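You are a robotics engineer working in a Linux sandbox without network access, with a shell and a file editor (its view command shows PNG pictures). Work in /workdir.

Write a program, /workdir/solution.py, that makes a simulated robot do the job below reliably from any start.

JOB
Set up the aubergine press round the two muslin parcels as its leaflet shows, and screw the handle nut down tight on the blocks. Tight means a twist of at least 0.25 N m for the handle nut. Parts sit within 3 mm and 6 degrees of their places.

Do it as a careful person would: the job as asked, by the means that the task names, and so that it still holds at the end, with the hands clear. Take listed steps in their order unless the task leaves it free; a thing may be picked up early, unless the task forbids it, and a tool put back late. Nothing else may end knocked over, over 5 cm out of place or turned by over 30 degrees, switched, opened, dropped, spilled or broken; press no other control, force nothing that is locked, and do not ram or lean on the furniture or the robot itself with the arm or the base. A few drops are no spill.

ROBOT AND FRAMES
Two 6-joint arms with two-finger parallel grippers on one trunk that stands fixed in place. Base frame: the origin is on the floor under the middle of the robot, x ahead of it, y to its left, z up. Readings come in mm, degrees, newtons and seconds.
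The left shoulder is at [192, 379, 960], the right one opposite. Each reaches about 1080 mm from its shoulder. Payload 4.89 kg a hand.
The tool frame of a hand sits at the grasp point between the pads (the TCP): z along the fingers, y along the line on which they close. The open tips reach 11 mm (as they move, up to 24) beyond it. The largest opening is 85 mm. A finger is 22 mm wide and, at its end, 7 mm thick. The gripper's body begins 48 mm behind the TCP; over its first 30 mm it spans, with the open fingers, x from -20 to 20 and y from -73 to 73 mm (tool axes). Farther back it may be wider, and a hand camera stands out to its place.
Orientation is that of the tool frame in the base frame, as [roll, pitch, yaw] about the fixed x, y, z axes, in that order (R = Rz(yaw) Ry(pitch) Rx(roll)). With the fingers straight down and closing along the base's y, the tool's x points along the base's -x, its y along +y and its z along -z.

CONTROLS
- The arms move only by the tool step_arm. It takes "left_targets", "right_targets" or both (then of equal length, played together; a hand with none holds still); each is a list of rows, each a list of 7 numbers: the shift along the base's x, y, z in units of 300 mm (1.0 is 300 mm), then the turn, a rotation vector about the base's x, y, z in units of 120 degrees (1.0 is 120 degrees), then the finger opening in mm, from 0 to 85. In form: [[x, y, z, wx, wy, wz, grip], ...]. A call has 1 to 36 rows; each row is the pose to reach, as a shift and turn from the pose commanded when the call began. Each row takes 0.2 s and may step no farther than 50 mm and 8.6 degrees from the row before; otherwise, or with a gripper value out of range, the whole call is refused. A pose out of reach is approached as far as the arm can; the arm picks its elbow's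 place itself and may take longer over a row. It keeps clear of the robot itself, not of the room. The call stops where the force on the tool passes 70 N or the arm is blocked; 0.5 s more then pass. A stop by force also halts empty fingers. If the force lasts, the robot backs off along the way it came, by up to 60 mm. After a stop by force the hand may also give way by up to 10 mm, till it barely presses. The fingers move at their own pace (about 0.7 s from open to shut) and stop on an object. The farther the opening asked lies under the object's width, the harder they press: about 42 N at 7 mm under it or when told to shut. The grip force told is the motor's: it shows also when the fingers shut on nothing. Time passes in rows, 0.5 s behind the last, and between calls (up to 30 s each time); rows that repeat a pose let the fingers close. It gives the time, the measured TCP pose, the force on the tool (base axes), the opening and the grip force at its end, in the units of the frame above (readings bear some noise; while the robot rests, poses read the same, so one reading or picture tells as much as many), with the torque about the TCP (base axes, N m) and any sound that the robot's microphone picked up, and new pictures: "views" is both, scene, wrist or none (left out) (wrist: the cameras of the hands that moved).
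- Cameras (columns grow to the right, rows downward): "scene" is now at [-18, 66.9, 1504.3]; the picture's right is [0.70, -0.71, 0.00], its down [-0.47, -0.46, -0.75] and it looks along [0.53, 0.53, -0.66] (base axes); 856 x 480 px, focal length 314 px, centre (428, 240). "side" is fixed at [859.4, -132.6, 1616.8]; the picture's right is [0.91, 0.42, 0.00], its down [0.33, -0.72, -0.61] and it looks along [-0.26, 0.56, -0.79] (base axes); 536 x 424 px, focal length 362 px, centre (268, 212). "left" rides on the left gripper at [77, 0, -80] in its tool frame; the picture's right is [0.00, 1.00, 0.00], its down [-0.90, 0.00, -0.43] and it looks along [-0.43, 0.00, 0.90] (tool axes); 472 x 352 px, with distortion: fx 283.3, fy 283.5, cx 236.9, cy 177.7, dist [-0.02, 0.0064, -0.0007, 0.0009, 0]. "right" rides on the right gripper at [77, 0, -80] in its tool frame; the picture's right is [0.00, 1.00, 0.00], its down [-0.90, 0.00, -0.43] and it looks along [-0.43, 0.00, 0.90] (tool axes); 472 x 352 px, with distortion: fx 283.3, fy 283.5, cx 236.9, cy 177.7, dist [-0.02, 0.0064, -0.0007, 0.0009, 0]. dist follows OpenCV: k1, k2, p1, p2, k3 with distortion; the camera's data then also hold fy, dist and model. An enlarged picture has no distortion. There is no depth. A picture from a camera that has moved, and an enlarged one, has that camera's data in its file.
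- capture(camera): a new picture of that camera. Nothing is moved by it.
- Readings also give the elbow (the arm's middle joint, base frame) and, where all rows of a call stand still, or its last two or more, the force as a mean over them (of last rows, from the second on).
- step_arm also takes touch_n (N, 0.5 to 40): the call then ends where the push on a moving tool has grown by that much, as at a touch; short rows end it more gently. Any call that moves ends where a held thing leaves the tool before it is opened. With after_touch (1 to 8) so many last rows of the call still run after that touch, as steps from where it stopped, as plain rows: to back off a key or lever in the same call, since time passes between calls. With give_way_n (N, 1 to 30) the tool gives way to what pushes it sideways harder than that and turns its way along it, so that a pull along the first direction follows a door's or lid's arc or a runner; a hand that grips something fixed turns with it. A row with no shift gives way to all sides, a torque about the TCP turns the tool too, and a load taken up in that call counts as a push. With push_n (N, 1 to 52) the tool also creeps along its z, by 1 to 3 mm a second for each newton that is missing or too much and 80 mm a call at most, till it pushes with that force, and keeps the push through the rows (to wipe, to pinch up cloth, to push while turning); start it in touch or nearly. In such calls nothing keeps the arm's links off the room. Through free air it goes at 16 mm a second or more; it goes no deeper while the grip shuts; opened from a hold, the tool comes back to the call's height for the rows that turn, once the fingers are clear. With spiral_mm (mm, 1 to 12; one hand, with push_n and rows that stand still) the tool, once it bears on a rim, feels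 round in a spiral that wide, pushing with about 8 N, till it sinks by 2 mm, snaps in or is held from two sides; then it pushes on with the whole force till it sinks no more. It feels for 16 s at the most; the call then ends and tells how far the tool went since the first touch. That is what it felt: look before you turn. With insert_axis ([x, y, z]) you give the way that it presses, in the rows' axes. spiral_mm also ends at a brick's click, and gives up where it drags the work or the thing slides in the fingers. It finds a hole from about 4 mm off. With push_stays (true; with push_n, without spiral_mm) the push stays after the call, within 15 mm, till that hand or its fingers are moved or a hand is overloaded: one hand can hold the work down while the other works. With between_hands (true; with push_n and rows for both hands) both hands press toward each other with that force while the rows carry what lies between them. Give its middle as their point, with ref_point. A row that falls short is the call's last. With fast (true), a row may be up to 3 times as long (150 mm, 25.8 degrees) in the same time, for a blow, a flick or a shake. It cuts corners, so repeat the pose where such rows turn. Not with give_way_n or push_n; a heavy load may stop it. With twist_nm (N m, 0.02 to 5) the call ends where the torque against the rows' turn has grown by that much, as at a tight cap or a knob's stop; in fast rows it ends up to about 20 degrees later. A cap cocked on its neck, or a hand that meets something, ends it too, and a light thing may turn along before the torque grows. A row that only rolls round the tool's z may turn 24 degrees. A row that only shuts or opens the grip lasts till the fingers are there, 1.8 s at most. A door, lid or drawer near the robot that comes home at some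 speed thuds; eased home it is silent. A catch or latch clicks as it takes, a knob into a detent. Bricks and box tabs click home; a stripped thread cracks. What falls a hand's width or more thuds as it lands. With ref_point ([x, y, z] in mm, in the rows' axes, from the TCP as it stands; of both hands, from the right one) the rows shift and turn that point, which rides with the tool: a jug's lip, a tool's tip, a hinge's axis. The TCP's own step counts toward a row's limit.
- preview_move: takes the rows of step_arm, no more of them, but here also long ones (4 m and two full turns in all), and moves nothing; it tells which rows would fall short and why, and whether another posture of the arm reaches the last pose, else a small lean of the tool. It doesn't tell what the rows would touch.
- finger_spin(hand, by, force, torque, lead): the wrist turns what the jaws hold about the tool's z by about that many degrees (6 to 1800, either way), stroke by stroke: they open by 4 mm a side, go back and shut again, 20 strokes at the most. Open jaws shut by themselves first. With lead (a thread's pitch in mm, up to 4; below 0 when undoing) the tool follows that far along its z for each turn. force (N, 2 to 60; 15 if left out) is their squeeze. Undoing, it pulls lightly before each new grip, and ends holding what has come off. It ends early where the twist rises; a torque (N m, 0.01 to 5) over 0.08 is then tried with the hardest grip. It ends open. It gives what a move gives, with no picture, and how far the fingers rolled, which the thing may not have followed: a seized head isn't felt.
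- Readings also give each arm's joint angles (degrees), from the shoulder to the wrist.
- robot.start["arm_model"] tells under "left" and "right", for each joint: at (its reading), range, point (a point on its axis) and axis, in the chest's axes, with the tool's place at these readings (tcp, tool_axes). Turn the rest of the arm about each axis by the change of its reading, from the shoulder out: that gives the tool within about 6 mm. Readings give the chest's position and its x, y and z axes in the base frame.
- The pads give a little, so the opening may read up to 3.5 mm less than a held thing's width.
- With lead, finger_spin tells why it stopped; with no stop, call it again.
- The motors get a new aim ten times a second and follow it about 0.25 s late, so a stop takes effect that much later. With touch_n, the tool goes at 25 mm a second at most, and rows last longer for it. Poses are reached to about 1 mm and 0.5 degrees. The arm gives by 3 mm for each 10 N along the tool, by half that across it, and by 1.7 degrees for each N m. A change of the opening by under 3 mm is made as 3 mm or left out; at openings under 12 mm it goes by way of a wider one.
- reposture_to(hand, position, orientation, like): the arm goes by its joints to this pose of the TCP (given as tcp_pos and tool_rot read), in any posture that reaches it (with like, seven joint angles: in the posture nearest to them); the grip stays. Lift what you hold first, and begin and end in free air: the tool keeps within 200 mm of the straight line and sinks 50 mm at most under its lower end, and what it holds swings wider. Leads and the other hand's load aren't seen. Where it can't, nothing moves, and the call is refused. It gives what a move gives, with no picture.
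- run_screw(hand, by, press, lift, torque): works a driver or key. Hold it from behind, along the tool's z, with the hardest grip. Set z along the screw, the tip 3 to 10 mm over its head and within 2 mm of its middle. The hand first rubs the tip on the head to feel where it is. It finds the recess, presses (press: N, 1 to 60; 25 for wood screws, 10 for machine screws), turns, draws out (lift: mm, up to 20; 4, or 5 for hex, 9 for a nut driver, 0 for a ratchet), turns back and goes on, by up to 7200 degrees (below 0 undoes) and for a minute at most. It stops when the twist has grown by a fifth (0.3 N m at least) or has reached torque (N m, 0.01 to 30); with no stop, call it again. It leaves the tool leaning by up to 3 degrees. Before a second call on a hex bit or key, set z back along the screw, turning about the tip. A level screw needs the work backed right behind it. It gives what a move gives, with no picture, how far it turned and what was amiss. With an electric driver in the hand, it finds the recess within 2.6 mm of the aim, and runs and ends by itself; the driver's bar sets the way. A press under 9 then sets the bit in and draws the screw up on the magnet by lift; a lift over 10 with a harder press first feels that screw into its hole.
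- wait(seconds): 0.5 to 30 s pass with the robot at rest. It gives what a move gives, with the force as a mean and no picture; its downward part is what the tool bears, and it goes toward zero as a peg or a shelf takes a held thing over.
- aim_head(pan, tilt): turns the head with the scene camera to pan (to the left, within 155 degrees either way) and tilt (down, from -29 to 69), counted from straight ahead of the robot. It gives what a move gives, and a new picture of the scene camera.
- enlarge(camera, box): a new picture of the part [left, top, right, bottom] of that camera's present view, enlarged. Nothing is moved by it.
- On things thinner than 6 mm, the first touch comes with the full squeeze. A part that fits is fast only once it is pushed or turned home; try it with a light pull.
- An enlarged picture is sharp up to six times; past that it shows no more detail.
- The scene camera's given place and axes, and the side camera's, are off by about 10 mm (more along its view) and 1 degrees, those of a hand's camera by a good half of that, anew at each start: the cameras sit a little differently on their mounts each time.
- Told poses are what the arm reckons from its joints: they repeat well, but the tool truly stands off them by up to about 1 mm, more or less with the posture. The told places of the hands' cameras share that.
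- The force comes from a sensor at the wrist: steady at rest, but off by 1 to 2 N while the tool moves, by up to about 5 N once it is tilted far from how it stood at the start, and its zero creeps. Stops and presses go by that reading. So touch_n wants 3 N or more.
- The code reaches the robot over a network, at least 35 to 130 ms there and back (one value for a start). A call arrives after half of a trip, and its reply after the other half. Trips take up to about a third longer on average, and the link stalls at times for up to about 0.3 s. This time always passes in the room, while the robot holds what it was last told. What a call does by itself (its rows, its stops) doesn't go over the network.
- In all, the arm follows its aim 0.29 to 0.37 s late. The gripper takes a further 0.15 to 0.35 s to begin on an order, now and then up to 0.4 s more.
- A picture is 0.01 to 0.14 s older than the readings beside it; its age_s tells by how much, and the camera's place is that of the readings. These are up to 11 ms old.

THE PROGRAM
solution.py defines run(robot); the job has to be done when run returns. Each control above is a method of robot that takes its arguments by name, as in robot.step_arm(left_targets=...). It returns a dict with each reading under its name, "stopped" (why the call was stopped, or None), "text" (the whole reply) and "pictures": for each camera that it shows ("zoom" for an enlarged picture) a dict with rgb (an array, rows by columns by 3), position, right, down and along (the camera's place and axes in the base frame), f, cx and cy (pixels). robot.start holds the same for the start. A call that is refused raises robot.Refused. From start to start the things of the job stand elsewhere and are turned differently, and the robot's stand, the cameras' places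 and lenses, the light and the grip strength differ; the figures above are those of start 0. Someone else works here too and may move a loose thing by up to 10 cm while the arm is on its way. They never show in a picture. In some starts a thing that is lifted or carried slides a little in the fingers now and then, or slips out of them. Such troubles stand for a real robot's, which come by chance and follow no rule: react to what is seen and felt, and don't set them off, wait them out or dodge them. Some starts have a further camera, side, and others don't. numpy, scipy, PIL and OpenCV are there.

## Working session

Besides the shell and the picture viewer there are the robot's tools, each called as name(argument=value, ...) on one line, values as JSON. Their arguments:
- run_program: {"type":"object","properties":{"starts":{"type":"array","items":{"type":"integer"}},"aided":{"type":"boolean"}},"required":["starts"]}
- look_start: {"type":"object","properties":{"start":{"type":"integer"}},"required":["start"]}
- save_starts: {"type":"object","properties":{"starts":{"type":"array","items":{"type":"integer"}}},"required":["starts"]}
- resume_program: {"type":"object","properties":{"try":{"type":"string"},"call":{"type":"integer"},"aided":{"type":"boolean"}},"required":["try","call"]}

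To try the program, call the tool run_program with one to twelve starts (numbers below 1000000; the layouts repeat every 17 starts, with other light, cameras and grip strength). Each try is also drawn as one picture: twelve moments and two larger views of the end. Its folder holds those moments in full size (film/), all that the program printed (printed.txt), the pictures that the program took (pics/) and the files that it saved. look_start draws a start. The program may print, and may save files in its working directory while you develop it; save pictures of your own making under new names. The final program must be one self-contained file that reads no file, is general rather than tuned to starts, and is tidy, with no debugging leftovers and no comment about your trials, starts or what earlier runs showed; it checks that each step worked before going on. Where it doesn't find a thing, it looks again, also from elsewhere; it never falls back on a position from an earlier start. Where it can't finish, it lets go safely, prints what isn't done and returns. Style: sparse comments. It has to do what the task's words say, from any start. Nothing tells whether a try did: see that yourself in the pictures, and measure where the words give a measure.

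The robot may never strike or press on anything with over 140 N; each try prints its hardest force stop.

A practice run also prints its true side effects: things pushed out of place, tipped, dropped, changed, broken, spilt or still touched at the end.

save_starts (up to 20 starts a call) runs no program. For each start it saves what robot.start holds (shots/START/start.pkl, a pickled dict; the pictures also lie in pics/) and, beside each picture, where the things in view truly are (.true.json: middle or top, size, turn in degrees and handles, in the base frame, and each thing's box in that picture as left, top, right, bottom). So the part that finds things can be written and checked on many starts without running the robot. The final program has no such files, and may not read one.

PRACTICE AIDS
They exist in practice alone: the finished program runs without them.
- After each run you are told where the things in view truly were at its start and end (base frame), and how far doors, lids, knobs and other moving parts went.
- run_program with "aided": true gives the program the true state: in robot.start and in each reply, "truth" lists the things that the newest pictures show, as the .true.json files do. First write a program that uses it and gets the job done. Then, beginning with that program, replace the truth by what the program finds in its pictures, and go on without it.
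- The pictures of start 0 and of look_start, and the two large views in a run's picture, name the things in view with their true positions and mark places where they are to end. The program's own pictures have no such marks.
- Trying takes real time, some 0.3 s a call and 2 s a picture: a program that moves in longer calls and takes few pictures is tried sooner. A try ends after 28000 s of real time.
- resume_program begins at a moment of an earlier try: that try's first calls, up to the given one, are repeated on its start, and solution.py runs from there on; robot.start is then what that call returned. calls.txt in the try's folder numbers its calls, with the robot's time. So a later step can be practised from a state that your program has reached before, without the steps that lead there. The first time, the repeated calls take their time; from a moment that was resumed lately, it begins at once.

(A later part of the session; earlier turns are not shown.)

```bash
cd /workdir; cat src/d_arm.py; cat dev/rec.py; cat dev/final.py
```

```text
# ---------------------------------------------------------------- arms

UPPER_ARM, FOREARM, WRIST_SIDE, WRIST_LINK, HAND_LENGTH = 425.0, 392.0, 134.0, 100.0, 242.0
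Posture = namedtuple("Posture", "swing bend roll links")


def spin_and_tilt(pose):
    """Splits a tool's orientation into a spin about the vertical and a tilt from it."""
    axis = np.cross(-UP, pose[:3, 2])
    tilt = axis / max(norm(axis), 1e-9) * np.degrees(np.arctan2(norm(axis), -pose[2, 2]))
    return heading((turn(*-tilt) @ pose @ DOWN)[:, 0]), tilt


class Arm:
    def __init__(self, robot, name):
        self.robot, self.name = robot, name
        self.side = 1 if name == "left" else -1
        self.shoulder = np.add(robot.start["chest position"], robot.start["arm_model"][name]["point"][0])
        self.mount, self.cast, self.calibrated = np.eye(4), (-12, 10), False
        self.load, self.slid, self.offset = None, 0.0, np.zeros(3)
        self.blocked, self.neighbour = [], []
        self.read(robot.start)
        self.opening = min(85.0, self.width)

    def read(self, reply):
        self.pose = shift(*(self.offset + reply[self.name + "_tcp_pos"]))
        self.pose[:3, :3] = Rotation.from_euler("xyz", reply[self.name + "_tool_rot"], degrees=True).as_matrix()
        self.force = np.array(reply[self.name + "_force"])  #dev
        self.torque = np.array(reply[self.name + "_torque"])
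        self.width = reply[self.name + "_gripper_width"]
        self.squeeze = reply[self.name + "_gripper_force"]
        self.stopped = reply["stopped"]

    def posture(self, pose, bend=20.0):
        """The elbow-up posture for a tool pose, or None if it is out of reach."""
        along = pose[:3, 2]
        wrist = pose[:3, 3] - HAND_LENGTH * along
        out = wrist - self.shoulder
        if norm(out[:2]) < 330:
            return None
        swing = np.radians(heading(out)) + self.side * np.arcsin(WRIST_SIDE / norm(out[:2]))
        ahead, beside = np.array([np.cos(swing), np.sin(swing), 0]), np.array([-np.sin(swing), np.cos(swing), 0])
        link = np.cross(along, beside)
        link /= norm(link)
        far, high = (out - WRIST_LINK * link) @ ahead, (out - WRIST_LINK * link)[2]
        span = np.hypot(far, high)
        cosine = (span ** 2 - UPPER_ARM ** 2 - FOREARM ** 2) / (2 * UPPER_ARM * FOREARM)
        roll = np.degrees(np.arctan2(np.cross(pose[:3, 0], link) @ along, -link @ pose[:3, 0]))
        if not -0.85 < cosine < np.cos(np.radians(bend)) or abs(roll) > 185 - bend:
            return None
        rise = np.arctan2(high, far) + np.arccos((UPPER_ARM + FOREARM * cosine) / span)
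        elbow = self.shoulder + UPPER_ARM * (np.cos(rise) * ahead + np.sin(rise) * UP)
        joint = wrist - WRIST_LINK * link
        forearm = joint + self.side * 127 * beside
        links = [wrist, joint, (joint + forearm) / 2, forearm, *(forearm + t * (elbow - forearm) for t in (0.25, 0.5))]
        return Posture(np.degrees(swing), np.degrees(np.arccos(cosine)), roll, np.array(links))

    def between(self, a, b, length=45.0, angle=8.0):
        """Poses from a to b, turning the way that the wrist's range allows."""
        (spin_a, tilt_a), (spin_b, tilt_b) = spin_and_tilt(a), spin_and_tilt(b)
        spin = wrap(spin_b - spin_a)
        ends = [self.posture(pose, 5.0) for pose in (a, b)]
        if all(ends):
            rough = ends[1].swing - ends[1].roll - ends[0].swing + ends[0].roll
            spin = rough + wrap(spin - rough)
        count = max(1, int(np.ceil(max(norm((b - a)[:3, 3]) / length, (abs(spin) + norm(tilt_b - tilt_a)) / angle))))
        return [shift(*(a[:3, 3] + t * (b - a)[:3, 3])) @ turn(*(tilt_a + t * (tilt_b - tilt_a)))
                @ turn(z=spin_a + t * spin) @ DOWN for t in np.arange(1, count + 1) / count]

    def play(self, poses, opening=None, **options):
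        """Runs through the poses, a row each, until the end or a stop."""
        self.opening = self.opening if opening is None else float(np.clip(opening, 0, 85))
        poses = list(poses)
        while poses:
            rows = []
            for pose in poses[:36]:
                rotation = Rotation.from_matrix(pose[:3, :3] @ self.pose[:3, :3].T).as_rotvec(degrees=True)
                if rows and norm(rotation) > 170:
                    break
                rows.append([*(pose - self.pose)[:3, 3] / 300, *rotation / 120, self.opening])
            self.read(self.robot.step_arm(**{self.name + "_targets": rows}, **options))
            if self.stopped or norm((poses[len(rows) - 1] - self.pose)[:3, 3]) > 25:
                return False
            del poses[:len(rows)]
        return True

    def move(self, *targets, opening=None, length=45.0, rest=1, **options):
        poses = [self.pose]
        for target in targets:
            poses += self.between(poses[-1], target, length)
        return self.play(poses[1:] + poses[-1:] * rest, opening, **options)

    def lower(self, target, straight, slow=5.0, touch=6.0, way=UP):
        """Goes to the target, in a straight line from that height and slowly at the end; stops at a touch."""
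        height = min(straight, self.pose[2, 3] - target[2, 3])
        above, near = (shift(*way * h) @ target for h in (height, min(slow, height)))
        self.play(self.between(self.pose, above, 5.0, 2.0) + [above] + self.between(above, near, 5.0)
                  + self.between(near, target, 1.8) + [target], touch_n=touch)

    def feel_in(self):
        """Searches in a spiral for the seat of what the hand holds."""
        rows = [[0] * 6 + [self.opening]] * 2
        self.read(self.robot.step_arm(**{self.name + "_targets": rows}, push_n=8, spiral_mm=3, insert_axis=[0, 0, -1]))

    def rise(self, height):
        self.move(raised(self.pose, min(height, 15)), raised(self.pose, height), length=18)

    def roll(self, angle, step=22.5, **options):
        """Turns the tool about its own axis; clockwise is positive for a hand that points down."""
        count = int(np.ceil(abs(angle) / step))
        rows = [[0, 0, 0, *self.pose[:3, 2] * angle * (k + 1) / count / 120, self.opening] for k in range(count)]
        self.read(self.robot.step_arm(**{self.name + "_targets": rows}, **options))
        return not self.stopped

    def grip(self, opening):
        self.play([self.pose] * 3, opening)

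    @property
    def held(self):
        return Body(self.load.shape, self.pose @ self.load.pose)

    @property
    def bulk(self):
        """The hand and what it holds, as obstacles for the other one."""
        return [Body(gripper(round(self.width)), self.pose)] + ([self.held] if self.load else [])

    @property
    def gripping(self):
        return self.squeeze > 5 and self.width > self.opening + (2 if self.opening else 0.8)

    def look(self, points=None):
        """A view from the hand's camera, enlarged to fit the points."""
        if points is None:
            picture = self.robot.capture(camera=self.name)["pictures"][self.name]
        else:
            local = apply(inv(self.pose @ CAMERA @ self.mount), points)
            pixels = local[:, :2] / np.maximum(local[:, 2:], 1) * HAND_FOCAL + HAND_PICTURE / 2
            low, high = np.clip(pixels.min(0) - 12, 0, HAND_PICTURE), np.clip(pixels.max(0) + 12, 0, HAND_PICTURE)
            half = HAND_PICTURE / 2 * np.clip(((high - low) / HAND_PICTURE).max(), 0.22, 0.98)
            middle = np.clip((low + high) / 2, half, HAND_PICTURE - half)
            corners = np.r_[middle - half, middle + half].tolist()
            picture = self.robot.enlarge(camera=self.name, box=corners)["pictures"]["zoom"]
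        view = View(picture, self.mount, self.width, self.cast)
        self.offset += (view.tool - self.pose)[:3, 3]
        self.pose = view.tool
        return view

    def clearance(self, pose, obstacles, opening=None, limit=30.0):
        """The free space round the hand, the wrist and the forearm; negative where they would hit or fall short."""
        posture = self.posture(pose, 12.0)
        if posture is None:
            return -100.0
        hand = Body(gripper(round(self.opening if opening is None else opening)), pose)
        gaps = [limit, apply(pose, hand.shape.corners)[:, 2].min() + 3 - TABLE, posture.links[:, 2].min() - 70 - TABLE]
        for body in [*obstacles, *self.neighbour]:
            gaps += [hand.gap(body, limit), body.distance(posture.links).min() - 70]
        return min(gaps)

    def viewpoints(self, target, distance, obstacles, aim=(0, 0)):
        """All free tool poses that have the target at that distance, aim degrees off the picture's middle."""
        poses = []
        for yaw, pitch in product(range(0, 360, 20), (-40, -25, -10, 5, 20, 35)):
            attitude = turn(z=yaw) @ turn(y=pitch) @ DOWN
            sight = apply(attitude @ CAMERA @ turn(*aim), (0, 0, distance))
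            pose = shift(*(target - sight)) @ attitude
            high = apply(pose, gripper(85).corners)[:, 2].min() > TABLE + 135
            if high and self.posture(pose, 28.0) and self.clearance(pose, obstacles, 85) >= 25:
                poses.append(pose)
        return [pose for pose in poses if all(norm((pose - spot)[:3, 3]) > 90 for spot in self.blocked)]

    def route(self, target, obstacles):
        """Waypoints of a free way to the target: straight, or up, across and down, or else by a random search."""
        def room(pose, sags=(0, 16)):
            gap = self.clearance(pose, obstacles, limit=16.0)
            for sag in sags if self.load else ():
                load = Body(self.load.shape, raised(pose @ self.load.pose, -sag))
                gap = min([gap, load.heights[0] - TABLE - 20] + [load.gap(body, 16.0) for body in obstacles])
            return gap

        def needed(pose):
            return min([15.0] + [slack + 0.1 * norm((pose - end)[:3, 3]) for end, slack in ends])

        def free(*stops):
            return all(room(p) >= needed(p) for a, b in zip(stops, stops[1:]) for p in self.between(a, b, 15.0, 6.0))

        if room(target, (0,)) < -1:
            raise Trouble(f"the {self.name} arm has no room at its goal")
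        ends = [(end, room(end) - 3) for end in (self.pose, target)]
        top = max(self.pose[2, 3], target[2, 3])
        for height in (None, top, top + 35, top + 70, top + 110, top + 160):
            way = [] if height is None else [raised(p, height - p[2, 3]) for p in (self.pose, target)]
            if free(self.pose, *way, target):
                return [*way, target]
        trees, random = ([[self.pose]], [[target]]), np.random.default_rng(0)
        for k in range(600):
            own, other = trees[k % 2], trees[1 - k % 2]
            way = own[random.integers(len(own))]
            turning = self.between(way[-1], other[0][0])
            pose = (turning[random.integers(len(turning))] if random.random() < 0.5 else way[-1]).copy()
            pose[:3, 3] = way[-1][:3, 3] + random.uniform((-90, -80, 0), (60, 80, 70)) * random.choice((0.4, 1))
            if free(way[-1], pose):
                own.append([*way, pose])
                rest = min(other, key=lambda w: norm((w[-1] - pose)[:3, 3]))
                if free(pose, rest[-1]):
                    way = (own[-1] + rest[::-1])[::1 - 2 * (k % 2)]
                    for i in range(len(way) - 2, 0, -1):
                        if free(way[i - 1], way[i + 1]):
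                            del way[i]
                    return way[1:]
        raise Trouble(f"the {self.name} arm has no free way")

    def travel(self, target, obstacles, opening=None):
        self.move(*self.route(target, obstacles), opening=opening, rest=2)
        if self.stopped or norm((self.pose - target)[:3, 3]) > 6:
            self.blocked.append(target)
            raise Trouble(f"the {self.name} arm didn't arrive ({self.stopped})")


import pickle, time as _time
from PIL import Image
class Rec:
    """Dev wrapper: records pictures."""
    def __init__(s,r): s.r=r; s.Refused=r.Refused; s.start=r.start; s.pics=[]; s.tag=''; s.last=r.start; s.n=0; s.logs=[]; s.k=0; s.calls=[]; s.t0=_time.time()
    def __getattr__(s,k):
        f=getattr(s.r,k)
        def g(**kw):
            s.n+=1
            if _time.time()-s.t0>CAP: raise TimeoutError('dev cap')
            o=f(**kw)
            if 'left_tcp_pos' in o: s.last=o
            s.calls.append((s.n,k,kw,{a:b for a,b in o.items() if a not in('pictures','truth')}))
            if o.get('truth'): s.truth=o['truth']
            if o.get('stopped') and 'as much as was asked' not in o['stopped']: log('  STOP',o['stopped'][:150])
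            if k not in('capture','enlarge'):
                snd=[l for l in o['text'].split('\n') if 'sound' in l.lower() or 'heard' in l.lower()]
                if snd: log('  SOUND',*snd)
            else:
                c=kw['camera']; s.pics.append(dict(pic=list(o['pictures'].values())[0],cam=c,tag=s.tag,n=s.n,wide=k=='capture' and c in HANDS,truth=o.get('truth'),w=s.last.get(c+'_gripper_width')))
            return o
        return g
    def save(s,**extra):
        pickle.dump(dict(pics=s.pics,logs=s.logs,calls=s.calls,**extra),open('rec.pkl','wb'))
np.set_printoptions(precision=2,suppress=True,linewidth=200)
def pl(b): return '%s(%.1f,%.1f,%.1f|%.1f lean %.1f)'%(b.shape.name,*b.middle,heading(b.pose[:,0]),lean(b.pose))
SH={s.name:s for s in (PAN,ROOM,LEAFLET,STAVE,HOOP,PARCEL,BOARD,BLOCK,NUT)}
def pk(b): return b and (b.shape.name,b.pose.copy())
def unpk(t): return t and Body(SH[t[0]],t[1])
def draw(v,bodies,k=1,col=(0,255,0)):
    im=cv2.resize(v.rgb.astype(np.uint8),None,fx=k,fy=k,interpolation=cv2.INTER_CUBIC)
    for b in bodies:
        e=moved_edges(b.pose,b.shape.edges); e=e[facing(e,v.pose[:3,3])[0]]
        e=e[v.shows(e[:,:3],[o for o in bodies if o.shape is not LEAFLET])]
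        for u in (v.project(e[:,:3])[0]+.5)*k-.5: cv2.circle(im,(int(u[0]*16),int(u[1]*16)),9,col,-1,cv2.LINE_AA,4)
    return im
REC=None
def log(tag,*a,view=None,bodies=()):
    o=[pl(x) if isinstance(x,Body) else '%.2f'%x if isinstance(x,(float,np.floating)) else x[:24] if isinstance(x,str) and x.startswith('stopped in row') and tag!='  STOP' else x for x in a]
    with open('log.txt','a') as f: print('%4d %4.0fs'%(REC.n,REC.last['time']),tag,*o,file=f)
    if view is not None:
        REC.logs.append(dict(tag=tag,n=REC.n,pic=len(REC.pics)-1,bodies=[pk(b) for b in bodies]))
        Image.fromarray(draw(view,bodies)).save('v%04d_%s.jpg'%(REC.n,tag.split()[0]),quality=92)
def checkpoint(J):
    pickle.dump(dict(n=REC.n,start={x:REC.start[x] for x in REC.start if x!='truth'},pan=pk(J.pan),fixtures=[pk(b) for b in J.fixtures],loose=[pk(b) for b in J.loose],built={k:pk(b) for k,b in J.built.items()},
        arms=[(a.mount,a.cast,a.calibrated,a.opening) for a in J.arms],st={a:getattr(J,a) for a in('frame','surveyed','refuted','doubts')},homes=[pk(b) for b in J.homes],trays={TRAYS.index(k):b.pose for k,b in J.trays.items()},
        views=[(p['pic'],p['cam'],p['w']) for p in REC.pics if p.get('wide')][-9:]),open('ck%04d.pkl'%REC.n,'wb'))
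    log('=== ck',len(J.built))
    if len(J.built)>=STOP: raise StopIteration
def restore(robot,path):
    global REC
    D=pickle.load(open(path,'rb'))
    REC=Rec(robot); REC.start=D['start']; REC.n=D['n']; J=Job(REC); REC.last=D['start']
    J.pan=unpk(D['pan']); J.fixtures=[unpk(b) for b in D.get('fixtures') or [D['leaflet']]]; J.loose=[unpk(b) for b in D['loose']]; J.built={k:unpk(b) for k,b in D['built'].items()}
    J.__dict__.update(D['st']); J.homes=[unpk(b) for b in D.get('homes') or [t for t in D['loose'] if t[0]!='stave']]
    r=REC.wait(seconds=0.5)
    for a,t in zip(J.arms,D['arms']): a.mount,a.cast,a.calibrated,a.opening=t; a.read(r)
    A={a.name:a for a in J.arms}
    J.views=[View(p,A[c].mount,w,A[c].cast) for p,c,w in D['views']]
    REC.pics=[dict(pic=p,cam=c,w=w,wide=True,n=0,tag='',truth=None) for p,c,w in D['views']]
    J.trays={TRAYS[k]:Body(TRAYS[k],p) for k,p in D.get('trays',{}).items()}
    if J.views and not J.trays: J.find_trays(J.views)
    if J.frame is not None:
        for a,o in zip(J.arms,J.arms[::-1]): o.neighbour=[Body(PARKED_ARM,J.parking(a))]
    return J
def judge(T):
    p=[t for t in T if 'pan' in t['name']]
    if not p: return 'no pan'
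    P=at(*p[0]['centre'][:2],TABLE,p[0]['yaw'])@shift(0,8.5,0); o={}
    S=[t['centre'][:2] for t in T if 'stave' in t['name'] and norm(t['centre'][:2]-P[:2,3])<58]
    if len(S)==8: P[:2,3]=np.mean(S,0)
    N={'muslin parcel':(PARCEL,(0,25.7,26)),'basket stave':(STAVE,(0,0,50)),'steel hoop':(HOOP,(0,0,8.7)),'half board':(BOARD,(0,26.6,13)),'pressing block':(BLOCK,(0,0,12)),'handle nut':(NUT,(0,0,18.25))}
    for t in T:
        if t['name'] in N:
            sh,c=N[t['name']]; G=[P@g for s in STEPS if s.shape is sh for g in s.places]
            if sh is PARCEL: G=[g@shift(0,-.6,0) for g in G]
            if sh is NUT: G=[P@shift(z=NUT_SEAT)]
            d=min(norm(apply(g,c)-t['centre']) for g in G)
            a=0 if sh in ROUND else min(abs(wrap(heading(g[:,0])-t['yaw'],sh.period)) for g in G if norm(apply(g,c)-t['centre'])<d+.1)
            o.setdefault(sh.name[:6],[]).append('%.1f/%.0f'%(d,max(a,min(t['tilt'],180-t['tilt']))))
    return '; '.join('%s x%d %.1f/%d'%(k,len(v),max(float(x.split('/')[0]) for x in v),max(int(x.split('/')[1]) for x in v)) for k,v in o.items())
def drive(J):
    import traceback
    try:
        t=J.work()
        try:
            a=min(J.ready,key=lambda a:norm((a.pose-J.pan.pose)[:3,3])); a.rise(60); REC.truth=None; v=a.look(apply(J.pan.pose,prism(arc(100),0,150))); log('end',view=v,bodies=[J.pan,*J.built.values()])
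            if REC.truth: print(judge(REC.truth)); log('JUDGE',judge(REC.truth))
        except Exception as e: print('judge',repr(e))
        J.finish()
        print('tight' if J.tight else 'NOT DONE %s'%t,J.faults(),len(J.built),'t=%.0f'%REC.last['time'],[l.split('TROUBLE')[1].strip()[:44] for l in open('log.txt') if 'TROUBLE' in l])
    except StopIteration: print('reached',len(J.built),[l.split('TROUBLE')[1].strip()[:44] for l in open('log.txt') if 'TROUBLE' in l])
    except Exception: print(traceback.format_exc()[-900:])
    finally: REC.save(arms={a.name:(a.mount,a.cast) for a in J.arms})
def run(robot):
    global REC
    if RESUME: return drive(restore(robot,RESUME))
    REC=Rec(robot); drive(Job(REC))
RESUME=None; CAP=3300; STOP=99
import re,glob,ast,sys
s=''.join(open(f).read() for f in sorted(glob.glob('/workdir/src/[a-y]_*.py')))
L=[l for l in s.split('\n') if not re.match(r'\s*(log|checkpoint)\(',l) and not l.endswith('#dev')]
s='\n'.join(L); open('/workdir/solution.py','w').write(s); open('/workdir/dev/final_sol.py','w').write(s)
T=ast.parse(s)
names=[n.id for n in ast.walk(T) if isinstance(n,ast.Name) and isinstance(n.ctx,ast.Load)]+[n.attr for n in ast.walk(T) if isinstance(n,ast.Attribute) and isinstance(n.ctx,ast.Load)]
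for n in ast.walk(T):
    if isinstance(n,(ast.FunctionDef,ast.ClassDef)) and n.name not in names and n.name not in('run','__init__'): print('unused def',n.name)
    if isinstance(n,(ast.Import,ast.ImportFrom)):
        for a in n.names:
            if (a.asname or a.name) not in names: print('unused import',a.name)
    if isinstance(n,ast.Attribute) and isinstance(n.ctx,ast.Store) and n.attr not in names: print('unused attr',n.attr)
    if isinstance(n,ast.FunctionDef):
        ld={m.id for m in ast.walk(n) if isinstance(m,ast.Name) and isinstance(m.ctx,ast.Load)}
        for m in ast.walk(n):
            if isinstance(m,ast.Name) and isinstance(m.ctx,ast.Store) and m.id not in ld and m.id!='_': print('unused local',n.name,m.id)
        for a in n.args.args:
            if a.arg not in ld and a.arg!='self': print('unused arg',n.name,a.arg)
for n in T.body:
    if isinstance(n,ast.Assign):
        for m in ast.walk(n):
            if isinstance(m,ast.Name) and isinstance(m.ctx,ast.Store) and m.id not in names: print('unused global',m.id)
print(len(L),'lines; longest',max(map(len,L)),'; over 130:',sum(len(l)>130 for l in L), 'log' in names)
```

```bash
cd /workdir; cat src/e_grasps.py
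```

```text
# ---------------------------------------------------------------- parts and grasps

Grasp = namedtuple("Grasp", "pose width cost")
Plan = namedtuple("Plan", "cost arm body start grasp opening goal")
Step = namedtuple("Step", "shape places")
Entry = namedtuple("Entry", "outward hover straight drop sag")
Part = namedtuple("Part", "count sure entry grasps clamps rests flips")


def pinches(tips, yaw, tilt, width, cost=0.0):
    """Both ways round to have the fingertips at a point of a part, closing along its y turned by yaw."""
    pose = shift(*tips) @ turn(z=yaw) @ turn(y=tilt) @ DOWN @ shift(z=-tip_reach(width))
    return [Grasp(pose @ turn(z=roll), width, cost + abs(tilt) / 10) for roll in (0, 180)]


def grasps_for(shape):
    """A positive tilt leans the hand toward the x that goes with the closing direction."""
    grasps = []
    for side in (-1, 1):
        if shape is STAVE:
            for tilt in (0, 10, 20, 30, 38)[side < 0:]:
                slant = side * np.radians(tilt)
                grasps += pinches((-17 * np.tan(slant), 0, 76.5 + 6 * np.sin(abs(slant))), 0, side * tilt, 12)
                grasps += pinches((-13 * np.tan(slant), 0, 84), 0, side * tilt, 12, 3)
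            for height, tilt in product((72, 50), (45, 60)):
                grasps += pinches((-3 * side, 0, height), 0, side * tilt, 12, 3)
            for tilt in (0, 15)[side < 0:]:
                grasps += pinches((0, -side * tilt / 5, 76), 90, side * tilt, 32, 4)
            for height, tilt in product((76, 62, 45), (30, 40, 50, 60)):
                back = 11 * np.cos(np.radians(tilt)) - 5
                grasps += pinches((0, side * back, height), 90, side * tilt, 32, 4 + abs(height - 62) / 20)
        elif shape is PARCEL:
            for offset, tilt in ((19, 12), (18, 20), (16, 30)):
                grasps += pinches((side * offset, 25, 25), 0, side * tilt, 34.5)
                grasps += pinches((side * (offset + 1), 25, 37), 0, side * tilt, 34.5, 3)
        elif shape is HOOP:
            for yaw in range(0, 180, 15):
                grasps += pinches(apply(turn(z=yaw), (0, side * 59, 11)), yaw, 0, 16)
            for yaw, tilt in product(range(0, 180, 30), (-40, -20, 20, 40)):
                grasps += pinches(apply(turn(z=yaw), (0, side * 59, 9 + abs(tilt) / 10)), yaw, tilt, 17, 3)
        elif shape is BOARD:
            for tilt in (0, 7, 14)[side < 0:]:
                grasps += pinches((0, 24.6, 22.5 + tilt / 10), 90, side * tilt, 12.4, tilt / 5)
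            for tilt in (0, 15, 30):
                grasps += pinches((side * 17, 24.6, 13 + tilt / 6), 0, side * tilt, 12, 5)
        elif shape is BLOCK:
            for tilt in (0, 10, -10, 20, -20):
                grasps += pinches((side * 4, 0, 14), 0, tilt, 72)
            for tilt in (35, 45, 55):
                grasps += pinches((side, 0, 13), 0, side * tilt, 72)
            for tilt in (0, 12, 24, -12, 45):
                grasps += pinches((0, side * 21, 14), 90, side * tilt, 20, 2)
        elif shape is PAN:
            for yaw in range(0, 180, 20):
                grasps += pinches(apply(turn(z=yaw), (-7 * side, 0, 127)), yaw, side * 45, 12)
        else:
            for tilt in (0, 8, 20)[side < 0:]:
                grasps += pinches((0, 0, 13 + tilt / 5), 0, side * tilt, 29.5, tilt / 4)
    return grasps


def clamps_for(shape):
    """Where a fallen part can be pinched from any side: a point, the closing direction and the width there."""
    x, y, z = np.eye(3)
    spokes = np.c_[arc(1, 12), np.zeros(12)]
    if shape is STAVE:
        return [(h * z, axis, width) for h in (-2.5, 14, 32, 50, 68, 86, 102.5) for axis, width in ((x, 32), (y, 12))]
    if shape is PARCEL:
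        return [((a, 24, 26), z, 53) for a in (-20, 0, 20)] + [((a, 25.4, 16), y, 34.5) for a in (-10, 0, 10)]
    if shape is HOOP:
        return [clamp for out in spokes for clamp in
                ((65.5 * out + 5 * z, out, 3), (59 * out + 14 * z, out, 16), (64 * out + 9.5 * z, z, 19))]
    if shape is BOARD:
        return [((0, 26.6, 4.7), y, 38), ((0, 24.6, 17), x, 64), ((0, 24.6, 13), z, 26)] + [
            clamp for side in (-1, 1) for clamp in (((17 * side, 24.6, 17), y, 12), ((31 * side, 24.6, 13), z, 26))]
    if shape is BLOCK:
        return [(12 * z, y, 72)] + [((0, a, 12), *across) for a in (-24, 0, 24) for across in ((x, 20), (z, 24))]
    if shape is PAN:
        return []
    return [(1.5 * z, out, 56) for out in spokes[:6]] + [(20 * z, y, 29.5)] + [
        ((side * a, 0, 26), (0, *out[:2]), width)
        for out in spokes[:6] for side in (-1, 1) for a, width in ((28, 10), (48, 15))]


def part(shape, count, sure, entry, falls=(), flip=None):
    """What the job needs to know of a kind of part: falls turn it onto its other sides, flip onto itself."""
    centred = shift(*-shape.middle)
    rests = [raised(fall @ centred, -Body(shape, fall @ centred).heights[0]) for fall in falls]
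    flips = [] if flip is None else [inv(centred) @ flip @ centred]
    return shape, Part(count, sure, Entry(*entry), grasps_for(shape), clamps_for(shape),
                       [np.eye(4), *rests], [np.eye(4), *flips])


KIT = dict([part(PARCEL, 2, 0.42, (25, 46, 36, 0, 6)),
            part(STAVE, 8, 0.3, (12, 52, 44, 0, 9), (turn(x=90), turn(y=90)), turn(y=180)),
            part(HOOP, 1, 0.36, (0, 58, 54, 5, 3)),
            part(BOARD, 2, 0.3, (8, 50, 44, 0, 5)),
            part(BLOCK, 2, 0.45, (8, 34, 28, 0, 2.4), (turn(y=90),), turn(y=180)),
            part(NUT, 1, 0.22, (0, 44, 38, 0, 6)),
            part(PAN, 1, 1, (0, 0, 0, 0, 0))])
ROUND = (HOOP, NUT)
NUT_START, NUT_SEAT = 134.6, 123.5
HUB_GRASP = min(KIT[NUT].grasps, key=lambda grasp: grasp.cost)
RELEASE, PASS_BACK, FINGER_ROOM = 5.5, 75, 4
# The tool in a parcel's frame, with the side of its shut fingertips low on the round wall.
PUSH = at(0, 43.4, 8, 90) @ turn(y=7) @ at(11, 0, 0, 180) @ DOWN @ shift(z=-tip_reach(0))


def leaflet_steps():
    """Each step's shape with its equally good places in the pan's frame."""
    def turns(pose, step):
        return [pose @ turn(z=yaw) for yaw in range(0, 360, step)]
    steps = [Step(PARCEL, [turn(z=yaw) @ shift(0, 0.6, PLATFORM)]) for yaw in (0, 180)]
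    steps += [Step(STAVE, turns(turn(z=yaw) @ at(SLOT_RADIUS, 0, SLOT_FLOOR, 90), 180)) for yaw in range(0, 360, 45)]
    steps += [Step(HOOP, turns(shift(z=96.5), 15))]
    steps += [Step(BOARD, [at(0, 0, 77.5, yaw)]) for yaw in (0, 180)]
    steps += [Step(BLOCK, turns(shift(x, 0, 99.5), 180)) for x in (-SEAT_OFFSET, SEAT_OFFSET)]
    return steps + [Step(NUT, turns(shift(z=NUT_START), 15))]


STEPS = leaflet_steps()


def misfit(body, goals):
    """How far a body's middle is off the nearest of the goals, and by what angle."""
    errors = [(body.middle - apply(goal, body.shape.middle), norm(untwist(inv(goal) @ body.pose)[3:]))
              for goal in goals]
    offset, angle = min(errors, key=lambda error: norm(error[0]) + error[1])
    return offset, lean(body.pose) if body.shape in ROUND else angle


def disorder(body, goals):
    """Over 1 where a part sits too far off its place, or nearly so."""
    offset, angle = misfit(body, goals)
    return max(norm(offset[:2]) / 2.6, abs(offset[2]) / 3, angle / 5)


def strain(arm, pose, rise):
    """A cost for a pose near the arm's limits; infinite if it, or the pose above it, is out of reach."""
    low = pose[2, 2] < -0.45 and arm.posture(pose, 16.0)
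    high = low and arm.posture(raised(pose, rise), 16.0)
    if not high:
        return np.inf
    return max(0, 40 - min(low.bend, high.bend)) / 8 + max(0, abs(low.roll) - 110) / 40


def strains(arms, shape, poses):
    """The cost of holding a part at each pose, by each arm, with each grasp."""
    return np.array([[[strain(arm, pose @ grasp.pose, 60) + grasp.cost / 2 for grasp in KIT[shape].grasps]
                      for arm in arms] for pose in poses])


def twins(body):
    return [body.pose @ flip for flip in KIT[body.shape].flips]


def upright(body):
    return max(pose[2, 2] for pose in twins(body)) > 0.98


def patch(pose):
    """A name for the place of a tool's fingertips."""
    return tuple(apply(pose, (0, 0, 20)) // 25)


def penalty(shunned, pose):
    """The cost of a grasp at a place where others have failed."""
    failures = shunned[patch(pose)]
    return 1.5 * failures if failures < 3 else np.inf


def bite(body, pose, width):
    """How much of a part lies between a tool's pads."""
    points = [(x, 0, tip_reach(width) - z) for x in range(-10, 11, 2) for z in range(30)]
    return (body.distance(apply(pose, points)) < 0).sum()


def way_up(pose):
    """The steepest way out between a tool's pads, for a rise of one mm."""
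    closing = pose[:3, 1]
    return (UP - closing[2] * closing) / (1 - closing[2] ** 2)


def approach(body, pose, width):
    """The pose from which a tool comes down on a part."""
    rise = 22 + body.heights[1] - apply(pose, gripper(round(width)).corners)[:, 2].min()
    return shift(*way_up(pose) * rise) @ pose


def best_plan(arms, body, goals, obstacles, shunned):
    """The cheapest way for one arm to take a part and set it at one of the goals, or None."""
    starts, grasps, best = twins(body), KIT[body.shape].grasps, None

    @lru_cache(maxsize=None)
    def taking(start, arm, k):
        pose, width = starts[start] @ grasps[k].pose, grasps[k].width
        free = all(arm.clearance(p, obstacles, width, 1.0) > 0 for p in (pose, approach(body, pose, width)))
        for play in (16, 12, 7, 4) if free else ():
            opening = min(85, width + play)
            room = arm.clearance(pose, obstacles, opening, 6.0)
            if room > min(2, play - 3.5):
                return room + play, opening
        return -np.inf, None

    costs = strains(arms, body.shape, starts)[:, None] + strains(arms, body.shape, goals)
    for index in np.argsort(costs, axis=None):
        start, goal, arm, k = np.unravel_index(index, costs.shape)
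        cost, arm, grasp = costs.flat[index], arms[arm], grasps[k]
        if cost >= (best.cost if best else np.inf):
            break
        room, opening = taking(start, arm, k)
        cost += (22 - room) / 4 + shunned[arm, id(grasp)] + penalty(shunned, starts[start] @ grasp.pose)
        if cost < (best.cost if best else np.inf):
            room = arm.clearance(goals[goal] @ grasp.pose, obstacles, min(85, grasp.width + RELEASE - 1), 6.0)
            if room >= 0 and (best is None or cost + (6 - room) / 4 < best.cost):
                best = Plan(cost + (6 - room) / 4, arm, body, starts[start], grasp, opening, goals[goal])
    return best


def relay_plan(arms, body, stops, goals, obstacles, shunned):
    """A plan that stands a part at one of the stops so that it can go on to a goal from there, or None."""
    if not stops or not best_plan(arms, body, twins(body), obstacles, shunned):
        return None
    costs = strains(arms, body.shape, stops)
    there, onward = (strains(arms, body.shape, poses).min(0) + costs for poses in (twins(body), goals))
    costs = there.min((1, 2)) + onward.min((1, 2))
    found = []
    for k in np.argsort(costs)[:80]:
        if costs[k] >= min([cost for cost, _ in found], default=np.inf) - 1:
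            break
        first = best_plan(arms, body, [stops[k]], obstacles, shunned)
        second = first and best_plan(arms, Body(body.shape, stops[k]), goals, obstacles, Counter())
        if second:
            found.append((first.cost + second.cost, first))
    return min(found, key=lambda option: option[0])[1] if found else None


def rescues(arms, body, obstacles, shunned):
    """Plans without a goal that take a fallen part from any side, the cheapest first."""
    options = []
    for (point, axis, width), tilt, depth in product(KIT[body.shape].clamps, range(-54, 55, 18), (12, 6, 1, -1.5, -3)):
        closing = body.pose[:3, :3] @ axis
        slope = np.degrees(np.arcsin(np.clip(closing[2], -1, 1)))
        pose = (at(*apply(body.pose, point), heading(closing) - 90) @ turn(x=slope) @ turn(y=tilt)
                @ DOWN @ shift(z=depth - tip_reach(width)))
        if abs(closing[2]) < 0.75 and bite(body, pose, width) >= 12:
            cost = lean(pose) / 25 - depth / 4 + norm(point - body.shape.middle) / 15 + penalty(shunned, pose)
            options += [(cost + strain(arm, rolled, 60), arm, rolled, width)
                        for arm in arms for rolled in (pose, pose @ turn(z=180))]
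    options = [option for option in options if option[0] < np.inf]
    for cost, arm, pose, width in sorted(options, key=lambda option: option[0]):
        way = [shift(*way_up(pose) * height) @ pose for height in (0, 10, 22, 45)] + [approach(body, pose, width)]
        for opening in (width + 15, width + 7) if arm.clearance(pose, obstacles, width, 2.0) > 1 else ():
            if all(arm.clearance(stage, [body, *obstacles], opening, 3.0) > 2 for stage in way):
                yield Plan(cost, arm, body, body.pose, Grasp(inv(body.pose) @ pose, width, 0), opening, None)
                break


def slides(body, obstacles):
    """The level moves that a part is free to make: in any direction, and along a tray's racks up to its rim."""
    def free(move):
        moved = Body(body.shape, shift(*move) @ body.pose)
        return all(moved.gap(other, 6) > least for other, least in limits)

    limits = [(other, min(body.gap(other), 0 if other.shape in TRAYS else 6) - 1.5) for other in obstacles]
    along = [side * other.pose[:2, 0] for other in obstacles if other.shape is TRAYS[0] for side in (-1, 1)]
    for way in [*arc(1, 16), *along]:
        run = next((length - 2 for length in range(2, 162, 2) if not free(way * length)), 160)
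        yield from (way * length for length in {45, 90, run} if 3 < length <= min(run, 158))


def drags(arms, body, moves, obstacles):
    """For each move in turn, arms and poses that have the shut fingertips on a part's top; the best first."""
    def top(point):
        column = point + np.outer(np.arange(110), UP)
        return column[np.flatnonzero(body.distance(column) < 0).max()]

    core = apply(body.pose, body.shape.core)
    tops = [top(core[np.argmin(norm(core[:, :2] - spot, axis=1))])
            for spot in body.middle[:2] + np.vstack([(0, 0), arc(0.55 * body.shape.radius, 6)])]
    hands = []
    for yaw, tilt, roll in product(range(0, 360, 20), (5, 20, 32, 44, 55), range(0, 360, 90)):
        attitude = turn(z=yaw) @ turn(y=tilt) @ turn(z=roll) @ DOWN
        corners = apply(attitude, gripper(0).corners)
        hands.append(shift(*-corners[corners[:, 2] < corners[:, 2].min() + 0.1].mean(0)) @ attitude)
    touches = [(arm, shift(*point) @ hand, point - body.middle) for arm, point, hand in product(arms, tops, hands)]
    touches = [(strain(arm, pose, 40) + lean(pose) / 20, arm, pose, lever) for arm, pose, lever in touches]
    touches = [touch for touch in touches if touch[0] < np.inf and touch[1].clearance(touch[2], obstacles, 0, 3.0) > 2]
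    for move in moves:
        way = np.r_[move, 0] / norm(move)
        for _, arm, pose, _ in sorted(touches, key=lambda t: t[0] + abs(np.cross(way, t[3])[2]) / 8 - way @ t[3] / 20):
            if all(arm.clearance(shift(*move * share) @ pose, obstacles, 0, 3.0) > 2 for share in (1, 0.66, 0.33)):
                yield arm, pose, move


def can_pass(shape, giving, taking):
    """Whether a part can go from one grasp to another, with each hand coming and going along its fingers."""
    part = Body(shape, np.eye(4))
    return -0.55 < giving.pose[:3, 2] @ taking.pose[:3, 2] < 0.5 and all(
        Body(gripper(round(min(85, moving.width + play))), moving.pose @ shift(z=-back)).gap(other, 6.0) > room
        for back in (0, 15, 35) for moving, still, play in ((taking, giving, 13), (giving, taking, 8))
        for other, room in ((Body(gripper(round(still.width)), still.pose), 4), (part, 1.5)))


def meeting(shape, hands, spots, obstacles):
    """A part's pose at one of the spots at which both arms reach it with their grasps, or None."""
    left, right = (grasp.pose[:3, 2] for arm, grasp in sorted(hands, key=lambda hand: -hand[0].side))
    across, up = (right - left) / norm(right - left), -(left + right) / norm(left + right)
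    attitude = np.eye(4)
    attitude[:3, :3] = np.cross(across, up), across, up
    poses = [at(*spot, yaw) @ attitude @ shift(*-shape.middle) for spot in spots for yaw in (0, 25, -25)]
    costs = [sum(strain(arm, pose @ grasp.pose, 0) for arm, grasp in hands) + pose[2, 3] / 100 for pose in poses]
    for k in np.argsort(costs)[:np.isfinite(costs).sum()]:
        if min(map(Body(shape, poses[k]).gap, obstacles)) > 29 and all(
                arm.clearance(poses[k] @ grasp.pose @ shift(z=-back), obstacles, grasp.width) > 20
                for arm, grasp in hands for back in (0, PASS_BACK)):
            return poses[k]
    return None


def passing_plans(arms, body, goals, spots, obstacles, shunned):
    """One arm's plan to take a fallen part and the other's to take it over and set it at a goal, or None."""
    shape, grasps = body.shape, KIT[body.shape].grasps
    if len(arms) < 2 or not goals:
        return None
    costs = strains(arms, shape, goals)

    @lru_cache(maxsize=None)
    def goal_for(arm, k):
        opening = min(85, grasps[k].width + RELEASE)
        return next((goals[j] for j in np.argsort(costs[:, arm, k]) if costs[j, arm, k] < 6
                     and arms[arm].clearance(goals[j] @ grasps[k].pose, obstacles, opening, 6.0) >= 0), None)

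    for first in islice(rescues(arms, body, obstacles, shunned), 80):
        other = 1 - arms.index(first.arm)
        for k in np.argsort(costs[:, other].min(0)):
            taker, grasp, goal = arms[other], grasps[k], goal_for(other, k)
            firm = not (shape is BOARD and grasp.pose[0, 1] ** 2 > 0.5)
            if firm and goal is not None and can_pass(shape, first.grasp, grasp):
                pose = meeting(shape, [(first.arm, first.grasp), (taker, grasp)], spots, obstacles)
                if pose is not None:
                    return first, Plan(0, taker, body, pose, grasp, min(85, grasp.width + 13), goal)
    return None
```

```bash
cd /workdir/dev; python3 final.py; cp /workdir/solution.py final_045.py; ls ../runs/045_start78 | head; ls ../runs/045_start78/pics | wc -l; sed -n 255,330p ../runs/045_start78/calls.txt | cut -c1-170
```

```text
2284 lines; longest 119 ; over 130: 0 True
calls.txt
film
film.png
pics
printed.txt
solution.py
674
255 551.2 s enlarge
256 553.4 s step_arm
257 553.4 s enlarge
258 567.0 s step_arm
259 567.1 s enlarge
260 571.2 s step_arm
261 571.3 s enlarge
262 575.2 s step_arm
263 575.3 s enlarge
264 610.8 s step_arm
265 614.5 s step_arm
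266 614.5 s enlarge
267 618.4 s step_arm
268 618.4 s enlarge
269 620.2 s step_arm
270 621.2 s wait
271 622.9 s step_arm
272 624.0 s wait
273 625.7 s step_arm
274 627.2 s step_arm
275 630.6 s step_arm
276 630.7 s capture
277 635.2 s step_arm
278 635.3 s capture
279 637.8 s step_arm
280 637.8 s capture
281 647.0 s step_arm
282 647.1 s enlarge
283 651.6 s step_arm
284 651.6 s enlarge
285 654.2 s step_arm
286 654.2 s enlarge
287 663.5 s step_arm
288 663.6 s capture
289 668.1 s step_arm
290 668.2 s capture
291 671.1 s step_arm
292 671.2 s capture
293 677.9 s step_arm
294 678.0 s enlarge
295 682.5 s step_arm
296 682.6 s enlarge
297 684.7 s step_arm
298 684.8 s enlarge
299 718.8 s step_arm
300 721.7 s step_arm
301 721.7 s enlarge
302 725.8 s step_arm
303 725.8 s enlarge
304 728.2 s step_arm
305 730.0 s step_arm
306 730.0 s enlarge
307 738.0 s step_arm
308 740.3 s step_arm
309 745.9 s step_arm
310 745.9 s enlarge
311 750.4 s step_arm
312 752.3 s step_arm
313 754.0 s step_arm
314 756.5 s step_arm
315 761.5 s step_arm
316 763.9 s step_arm
317 763.9 s enlarge
318 768.9 s step_arm
319 770.4 s step_arm
320 772.1 s step_arm
321 776.3 s step_arm
322 779.9 s step_arm
323 780.0 s capture
324 784.1 s step_arm
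325 784.1 s capture
326 786.3 s step_arm
327 786.3 s capture
328 792.9 s step_arm
329 792.9 s enlarge
330 797.1 s step_arm
```

```bash
cd /workdir; cat src/a_shapes.py
```

```text
"""Sets up the aubergine press in the leaflet's order and tightens its handle nut.

Lengths are in mm, angles in degrees, poses are 4x4 matrices in the base frame.
"""
from collections import Counter, namedtuple
from functools import cached_property, lru_cache
from itertools import islice, product

import cv2
import numpy as np
from numpy.linalg import inv, norm
from scipy.ndimage import gaussian_filter, maximum_filter
from scipy.optimize import least_squares, linear_sum_assignment
from scipy.spatial import ConvexHull
from scipy.spatial.transform import Rotation

TABLE, TRAY = 740.0, 745.0
HANDS = ("left", "right")
UP = np.array([0.0, 0.0, 1.0])


class Trouble(Exception):
    """A step went wrong; it may be tried again after a fresh look at the spot."""

    def __init__(self, message, spot=None):
        super().__init__(message)
        self.spot = spot


class DeadEnd(Trouble):
    pass


class Lost(Trouble):
    def __init__(self, body):
        super().__init__(f"the {body.shape.name} isn't where it was", body.middle)


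# ---------------------------------------------------------------- poses

def shift(x=0.0, y=0.0, z=0.0):
    pose = np.eye(4)
    pose[:3, 3] = x, y, z
    return pose


def turn(x=0.0, y=0.0, z=0.0):
    pose = np.eye(4)
    pose[:3, :3] = Rotation.from_rotvec([x, y, z], degrees=True).as_matrix()
    return pose


def at(x, y, z, yaw=0.0):
    return shift(x, y, z) @ turn(z=yaw)


def twist(six):
    return shift(*six[:3]) @ turn(*six[3:])


def untwist(pose):
    return np.r_[pose[:3, 3], Rotation.from_matrix(pose[:3, :3]).as_rotvec(degrees=True)]


def apply(pose, points):
    return np.asarray(points, float) @ pose[:3, :3].T + pose[:3, 3]


def raised(pose, height):
    return shift(z=height) @ pose


def wrap(angle, period=360.0):
    return (angle + period / 2) % period - period / 2


def heading(vector):
    return np.degrees(np.arctan2(vector[1], vector[0]))


def lean(pose):
    return np.degrees(np.arccos(min(1.0, abs(pose[2, 2]))))


DOWN = turn(y=180)


# ---------------------------------------------------------------- shapes

def line(a, b, faces=(UP, UP), smooth=False, step=3.0):
    """Edge samples; a row holds point, tangent, both face normals and a flag for rounded edges."""
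    a, b = np.array(a, float), np.array(b, float)
    count = int(np.clip(round(norm(b - a) / step), 1, 24))
    points = a + np.outer((np.arange(count) + 0.5) / count, b - a)
    return np.c_[points, np.tile(np.r_[(b - a) / norm(b - a), faces[0], faces[1], smooth], (count, 1))]


def arc(radius, count=24, start=0.0, end=360.0):
    angles = np.radians(np.linspace(start, end, count, endpoint=end - start < 360))
    return radius * np.c_[np.cos(angles), np.sin(angles)]


def rectangle(x0, x1, y0, y1):
    return np.array([(x0, y0), (x1, y0), (x1, y1), (x0, y1)], float)


def outline(corners, z):
    return np.vstack([line((*a, z), (*b, z)) for a, b in zip(corners, np.roll(corners, -1, 0))])


def circle(radius, z, face=1, wall=0):
    """The round edge between a level face that looks up or down and a wall that looks out or in."""
    count = int(np.clip(2 * radius, 16, 96))
    edges = outline(arc(radius / np.cos(np.pi / count), count), z)
    edges[:, 6:9], edges[:, 9:12] = face * UP, wall * edges[:, :3] * (1, 1, 0) / radius
    return edges


def prism(corners, z0, z1):
    return np.array([(x, y, z) for x, y in corners for z in (z0, z1)])


def box(x0, x1, y0, y1, z0, z1):
    return prism(rectangle(x0, x1, y0, y1), z0, z1)


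def segment(radius, flat, trim=0.0):
    """A disc's part beyond y = flat, with its two tips cut off by trim."""
    start = np.degrees(np.arcsin(flat / radius)) + trim
    corners = arc(radius, 17, start, 180 - start)
    return np.vstack([corners, [(x, flat) for x in corners[[-1, 0], 0]]]) if trim else corners


def moved_edges(pose, edges):
    vectors = edges[:, 3:12].reshape(-1, 3, 3) @ pose[:3, :3].T
    return np.c_[apply(pose, edges[:, :3]), vectors.reshape(-1, 9), edges[:, 12]]


def convex(points):
    """Face planes and edge samples of the points' convex hull."""
    hull = ConvexHull(points)
    edges = []
    for i, neighbours in enumerate(hull.neighbors):
        for k, j in enumerate(neighbours):
            faces = hull.equations[[i, j], :3]
            if j > i and faces[0] @ faces[1] < 0.9999:
                a, b = points[np.delete(hull.simplices[i], k)]
                edges.append(line(a, b, faces, faces[0] @ faces[1] > 0.68))
    return np.unique(hull.equations.round(4) + 0.0, axis=0), np.vstack(edges)


class Shape:
    """A union of convex pieces, with the edges that a camera can find on it.

    It looks the same after a turn by period; tint is its colour's difference from the table's.
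    """

    def __init__(self, name, pieces, edges=None, marks=(), period=360, tint=None):
        planes, own = zip(*map(convex, pieces))
        self.name, self.period, self.tint = name, period, tint
        self.planes = np.vstack(planes)
        self.first = np.cumsum([0] + [len(p) for p in planes[:-1]])
        self.corners = np.vstack(pieces)
        self.points = np.vstack([self.corners] + [e[:, :3] for e in own] + [p.mean(0) for p in pieces])
        self.edges = np.vstack([*(own if edges is None else edges), *marks])
        self.middle = (self.corners.min(0) + self.corners.max(0)) / 2
        self.radius = norm(self.corners - self.middle, axis=1).max()

    @cached_property
    def core(self):
        """Points spread through the shape's inside."""
        points = np.random.default_rng(0).uniform(self.corners.min(0), self.corners.max(0), (3000, 3))
        return points[self.distance(points) < -1][:40]

    def distance(self, points):
        heights = points @ self.planes[:, :3].T + self.planes[:, 3]
        return np.maximum.reduceat(heights, self.first, axis=1).min(1)

    def hides(self, points, eye):
        near = points @ self.planes[:, :3].T + self.planes[:, 3] + 0.25
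        rate = self.planes[:, :3] @ eye + self.planes[:, 3] + 0.25 - near + 1e-9
        cross = -near / rate
        enter = np.maximum.reduceat(np.where(rate < 0, cross, 0), self.first, axis=1)
        leave = np.minimum.reduceat(np.where(rate > 0, cross, 1), self.first, axis=1)
        return (np.maximum(enter, 0) < np.minimum(leave, 1)).any(1)


class Body:
    def __init__(self, shape, pose):
        self.shape, self.pose = shape, pose

    @property
    def middle(self):
        return apply(self.pose, self.shape.middle)

    @property
    def heights(self):
        z = apply(self.pose, self.shape.corners)[:, 2]
        return z.min(), z.max()

    def distance(self, points):
        return self.shape.distance(apply(inv(self.pose), points))

    def overlap(self, others):
        """The share of the body that lies inside the others."""
        core = apply(self.pose, self.shape.core)
        return np.any([other.distance(core) < 0 for other in others], axis=0).mean()

    def gap(self, other, limit=30.0):
        """A lower bound of the distance between two bodies, at most limit."""
        gap = limit
        if norm(self.middle - other.middle) < self.shape.radius + other.shape.radius + limit:
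            for a, b in ((self, other), (other, self)):
                points = apply(inv(a.pose) @ b.pose, b.shape.points)
                low, high = a.shape.corners.min(0) - limit, a.shape.corners.max(0) + limit
                points = points[((points > low) & (points < high)).all(1)]
                if len(points):
                    gap = min(gap, a.shape.distance(points).min())
        return gap


# Heights over the pan's foot, and the radii of the slots and of the blocks' seats.
SLOT_FLOOR, PLATFORM, SPINDLE_TOP = 11.5, 25.5, 146.0
SLOT_RADIUS, SEAT_OFFSET = 54.25, 17.6
SPOUT = box(-6, 6, -99, -92, 22, 23)


def pan_shape():
    spindle = prism(arc(5.9), PLATFORM, SPINDLE_TOP - 1)
    slot = np.vstack([outline(rectangle(47.6, 60.9, -16.7, 16.7), PLATFORM),
                      line((64.3, -16.7, PLATFORM), (64.3, 16.7, PLATFORM)),
                      line((64.3, 16.7, PLATFORM), (57.3, 33.7, PLATFORM))])
    rod = convex(spindle)[1]
    edges = [moved_edges(turn(z=a), slot) for a in range(0, 360, 45)]
    edges += [circle(86.3, 26.8), rod[(rod[:, 12] > 0) & (rod[:, 2] > 40)]]
    edges += [line((-45, y, PLATFORM + 7), (45, y, PLATFORM + 7)) for y in (-2.9, 2.9)]
    return Shape("pan", [prism(arc(86.5), 0, PLATFORM), box(-45, 45, -3, 3, PLATFORM, PLATFORM + 7),
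                         spindle, box(-11, 11, -103, -86, 16, PLATFORM)], edges, period=45, tint=(78, -14))


def hoop_shape():
    pieces = [prism(np.vstack([arc(inner, 2, a, a + 22.5), arc(67, 2, a, a + 22.5)]), low, 19)
              for a in np.arange(0, 360, 22.5) for inner, low in ((52, 14), (64, 0))]
    edges = [circle(66.1, 19, 1, 1), circle(51.4, 19, 1, -1), circle(66.8, 0, -1, 1)]
    return Shape("hoop", pieces, edges, period=5, tint=(10, -9))


def nut_shape():
    ball = np.vstack([prism(arc(7.5 * np.cos(a), 12), -7.5 * np.sin(a), 7.5 * np.sin(a)) for a in (0.3, 0.8, 1.3)])
    bar = apply(shift(z=26) @ turn(y=90), prism(arc(5, 16), -43, 43))
    flange = np.vstack([prism(arc(28, 32), 0, 3), prism(arc(14, 32), 0, 8)])
    hub = prism(arc(14, 32), 0, 36.5)
    return Shape("handle nut", [hub, flange, bar, ball + (48, 0, 26), ball + (-48, 0, 26)],
                 marks=[circle(6.1, 36.5)], period=180, tint=(78, -14))


def parcel_shape():
    layers = ((4.4, 0), (1.3, 1.3), (0, 4.4), (0, 49.4), (0.75, 51.1), (2.5, 51.9))
    points = [(x, y, z) for inset, z in layers for x, y in segment(43.2 - inset, 7.6 + inset, 9.7)]
    return Shape("parcel", [np.array(points)], tint=(18, -21))


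def tray_shape(a, b, racks=()):
    """A tray's rim and its slotted racks, without its floor."""
    pieces = [box(-a, a, y, y + 5, 0, 10) for y in (-b, b - 5)] + [box(x, x + 5, -b, b, 0, 10) for x in (-a, a - 5)]
    for y in racks:
        pieces += [box(-114.5, 114.5, y + side, y + side + 5, 5, 19) for side in (-11.7, 6.7)]
        pieces += [box(*np.clip((x - 13, x + 13), -114.5, 114.5), y - 11.7, y + 11.7, 5, 19)
                   for x in range(-120, 121, 60)]
    edges = convex(box(-a, a, -b, b, 0, 10))[1]
    edges[:, 12] = True
    return Shape("tray", pieces, [edges[edges[:, 5] == 0]])


TRAYS = tray_shape(134, 159, (45, 115)), tray_shape(129, 149)
PAN, HOOP, NUT, PARCEL = pan_shape(), hoop_shape(), nut_shape(), parcel_shape()
STAVE = Shape("stave", [box(-16, 16, -6, 6, 0, 100)], period=180, tint=(31, -42))
BLOCK = Shape("block", [box(-10, 10, -36, 36, 0, 24)], period=180, tint=(50, -39))
BOARD = Shape("half board", [prism(segment(45.6, 7.6), 0, 9.5), box(-32, 32, 18.6, 30.6, 9.5, 22)]
              + [box(a, b, 18.6, 30.6, 22, 26) for a, b in ((-32, -29), (-6.2, 6.2), (29, 32))], tint=(29, -44))
LEAFLET = Shape("leaflet", [np.array([(x, y, z) for x in (-218.0, 218.0)
                                      for y, z in ((-4, 0), (148, 268), (200, 0))])])
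# What bounds the table, in a frame over its middle line, FRONT behind its front edge.
HALF_WIDTH, FRONT = 665, 190
ROOM = Shape("room", [box(HALF_WIDTH, 900, -1500, 800, -700, 1500), box(-900, -HALF_WIDTH, -1500, 800, -700, 400),
                      box(-900, 900, 480, 800, -700, 1500), box(-700, 700, 300, 500, 0, 160)])
PARKED_ARM = Shape("parked arm", [box(-60, 170, -60, 60, -320, 20)])


def tip_reach(opening):
    """How far the fingertips stand beyond the TCP."""
    return 11 + 0.925 * (np.sqrt(57.15 ** 2 - (opening / 2 - 4.9) ** 2) - 43.05)


@lru_cache(maxsize=None)
def gripper(opening):
    half, tip = opening / 2, tip_reach(opening)
    knee = 68 + 0.06 * opening
    links = [(11, rectangle(half, half + 6.7, tip - 37.5, tip)),
             (8, rectangle(half + 6.5, half + 12.5, tip - 40, tip - 6)),
             (13.5, np.array([(1.5, -38), (13, -38), (30, -46), (33, -52), (24, -58), (1.5, -48)]) + (half, tip)),
             (15, [(half + 33, tip - 50), (half + 20, tip - 56), (38, -95), (knee, -68 - opening / 4), (knee, -100)]),
             (19.5, [(half + 2, tip - 41), (half + 14, tip - 41), (half + 14, tip - 49), (7, -77), (19, -77)])]
    pieces = [np.array([(x, side * y, z) for x in (-width, width) for y, z in corners], float)
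              for side in (-1, 1) for width, corners in links]
    pieces += [box(-20, 20, -40, 40, -98, -48), prism(arc(44, 8), -200, -95),
               box(-60, -36, -20, 20, -122, -78), box(60, 104, -18, 18, -113, -70)]
    shape = Shape("gripper", pieces)
    shape.fingers = Shape("fingers", pieces[:11])
    return shape
```

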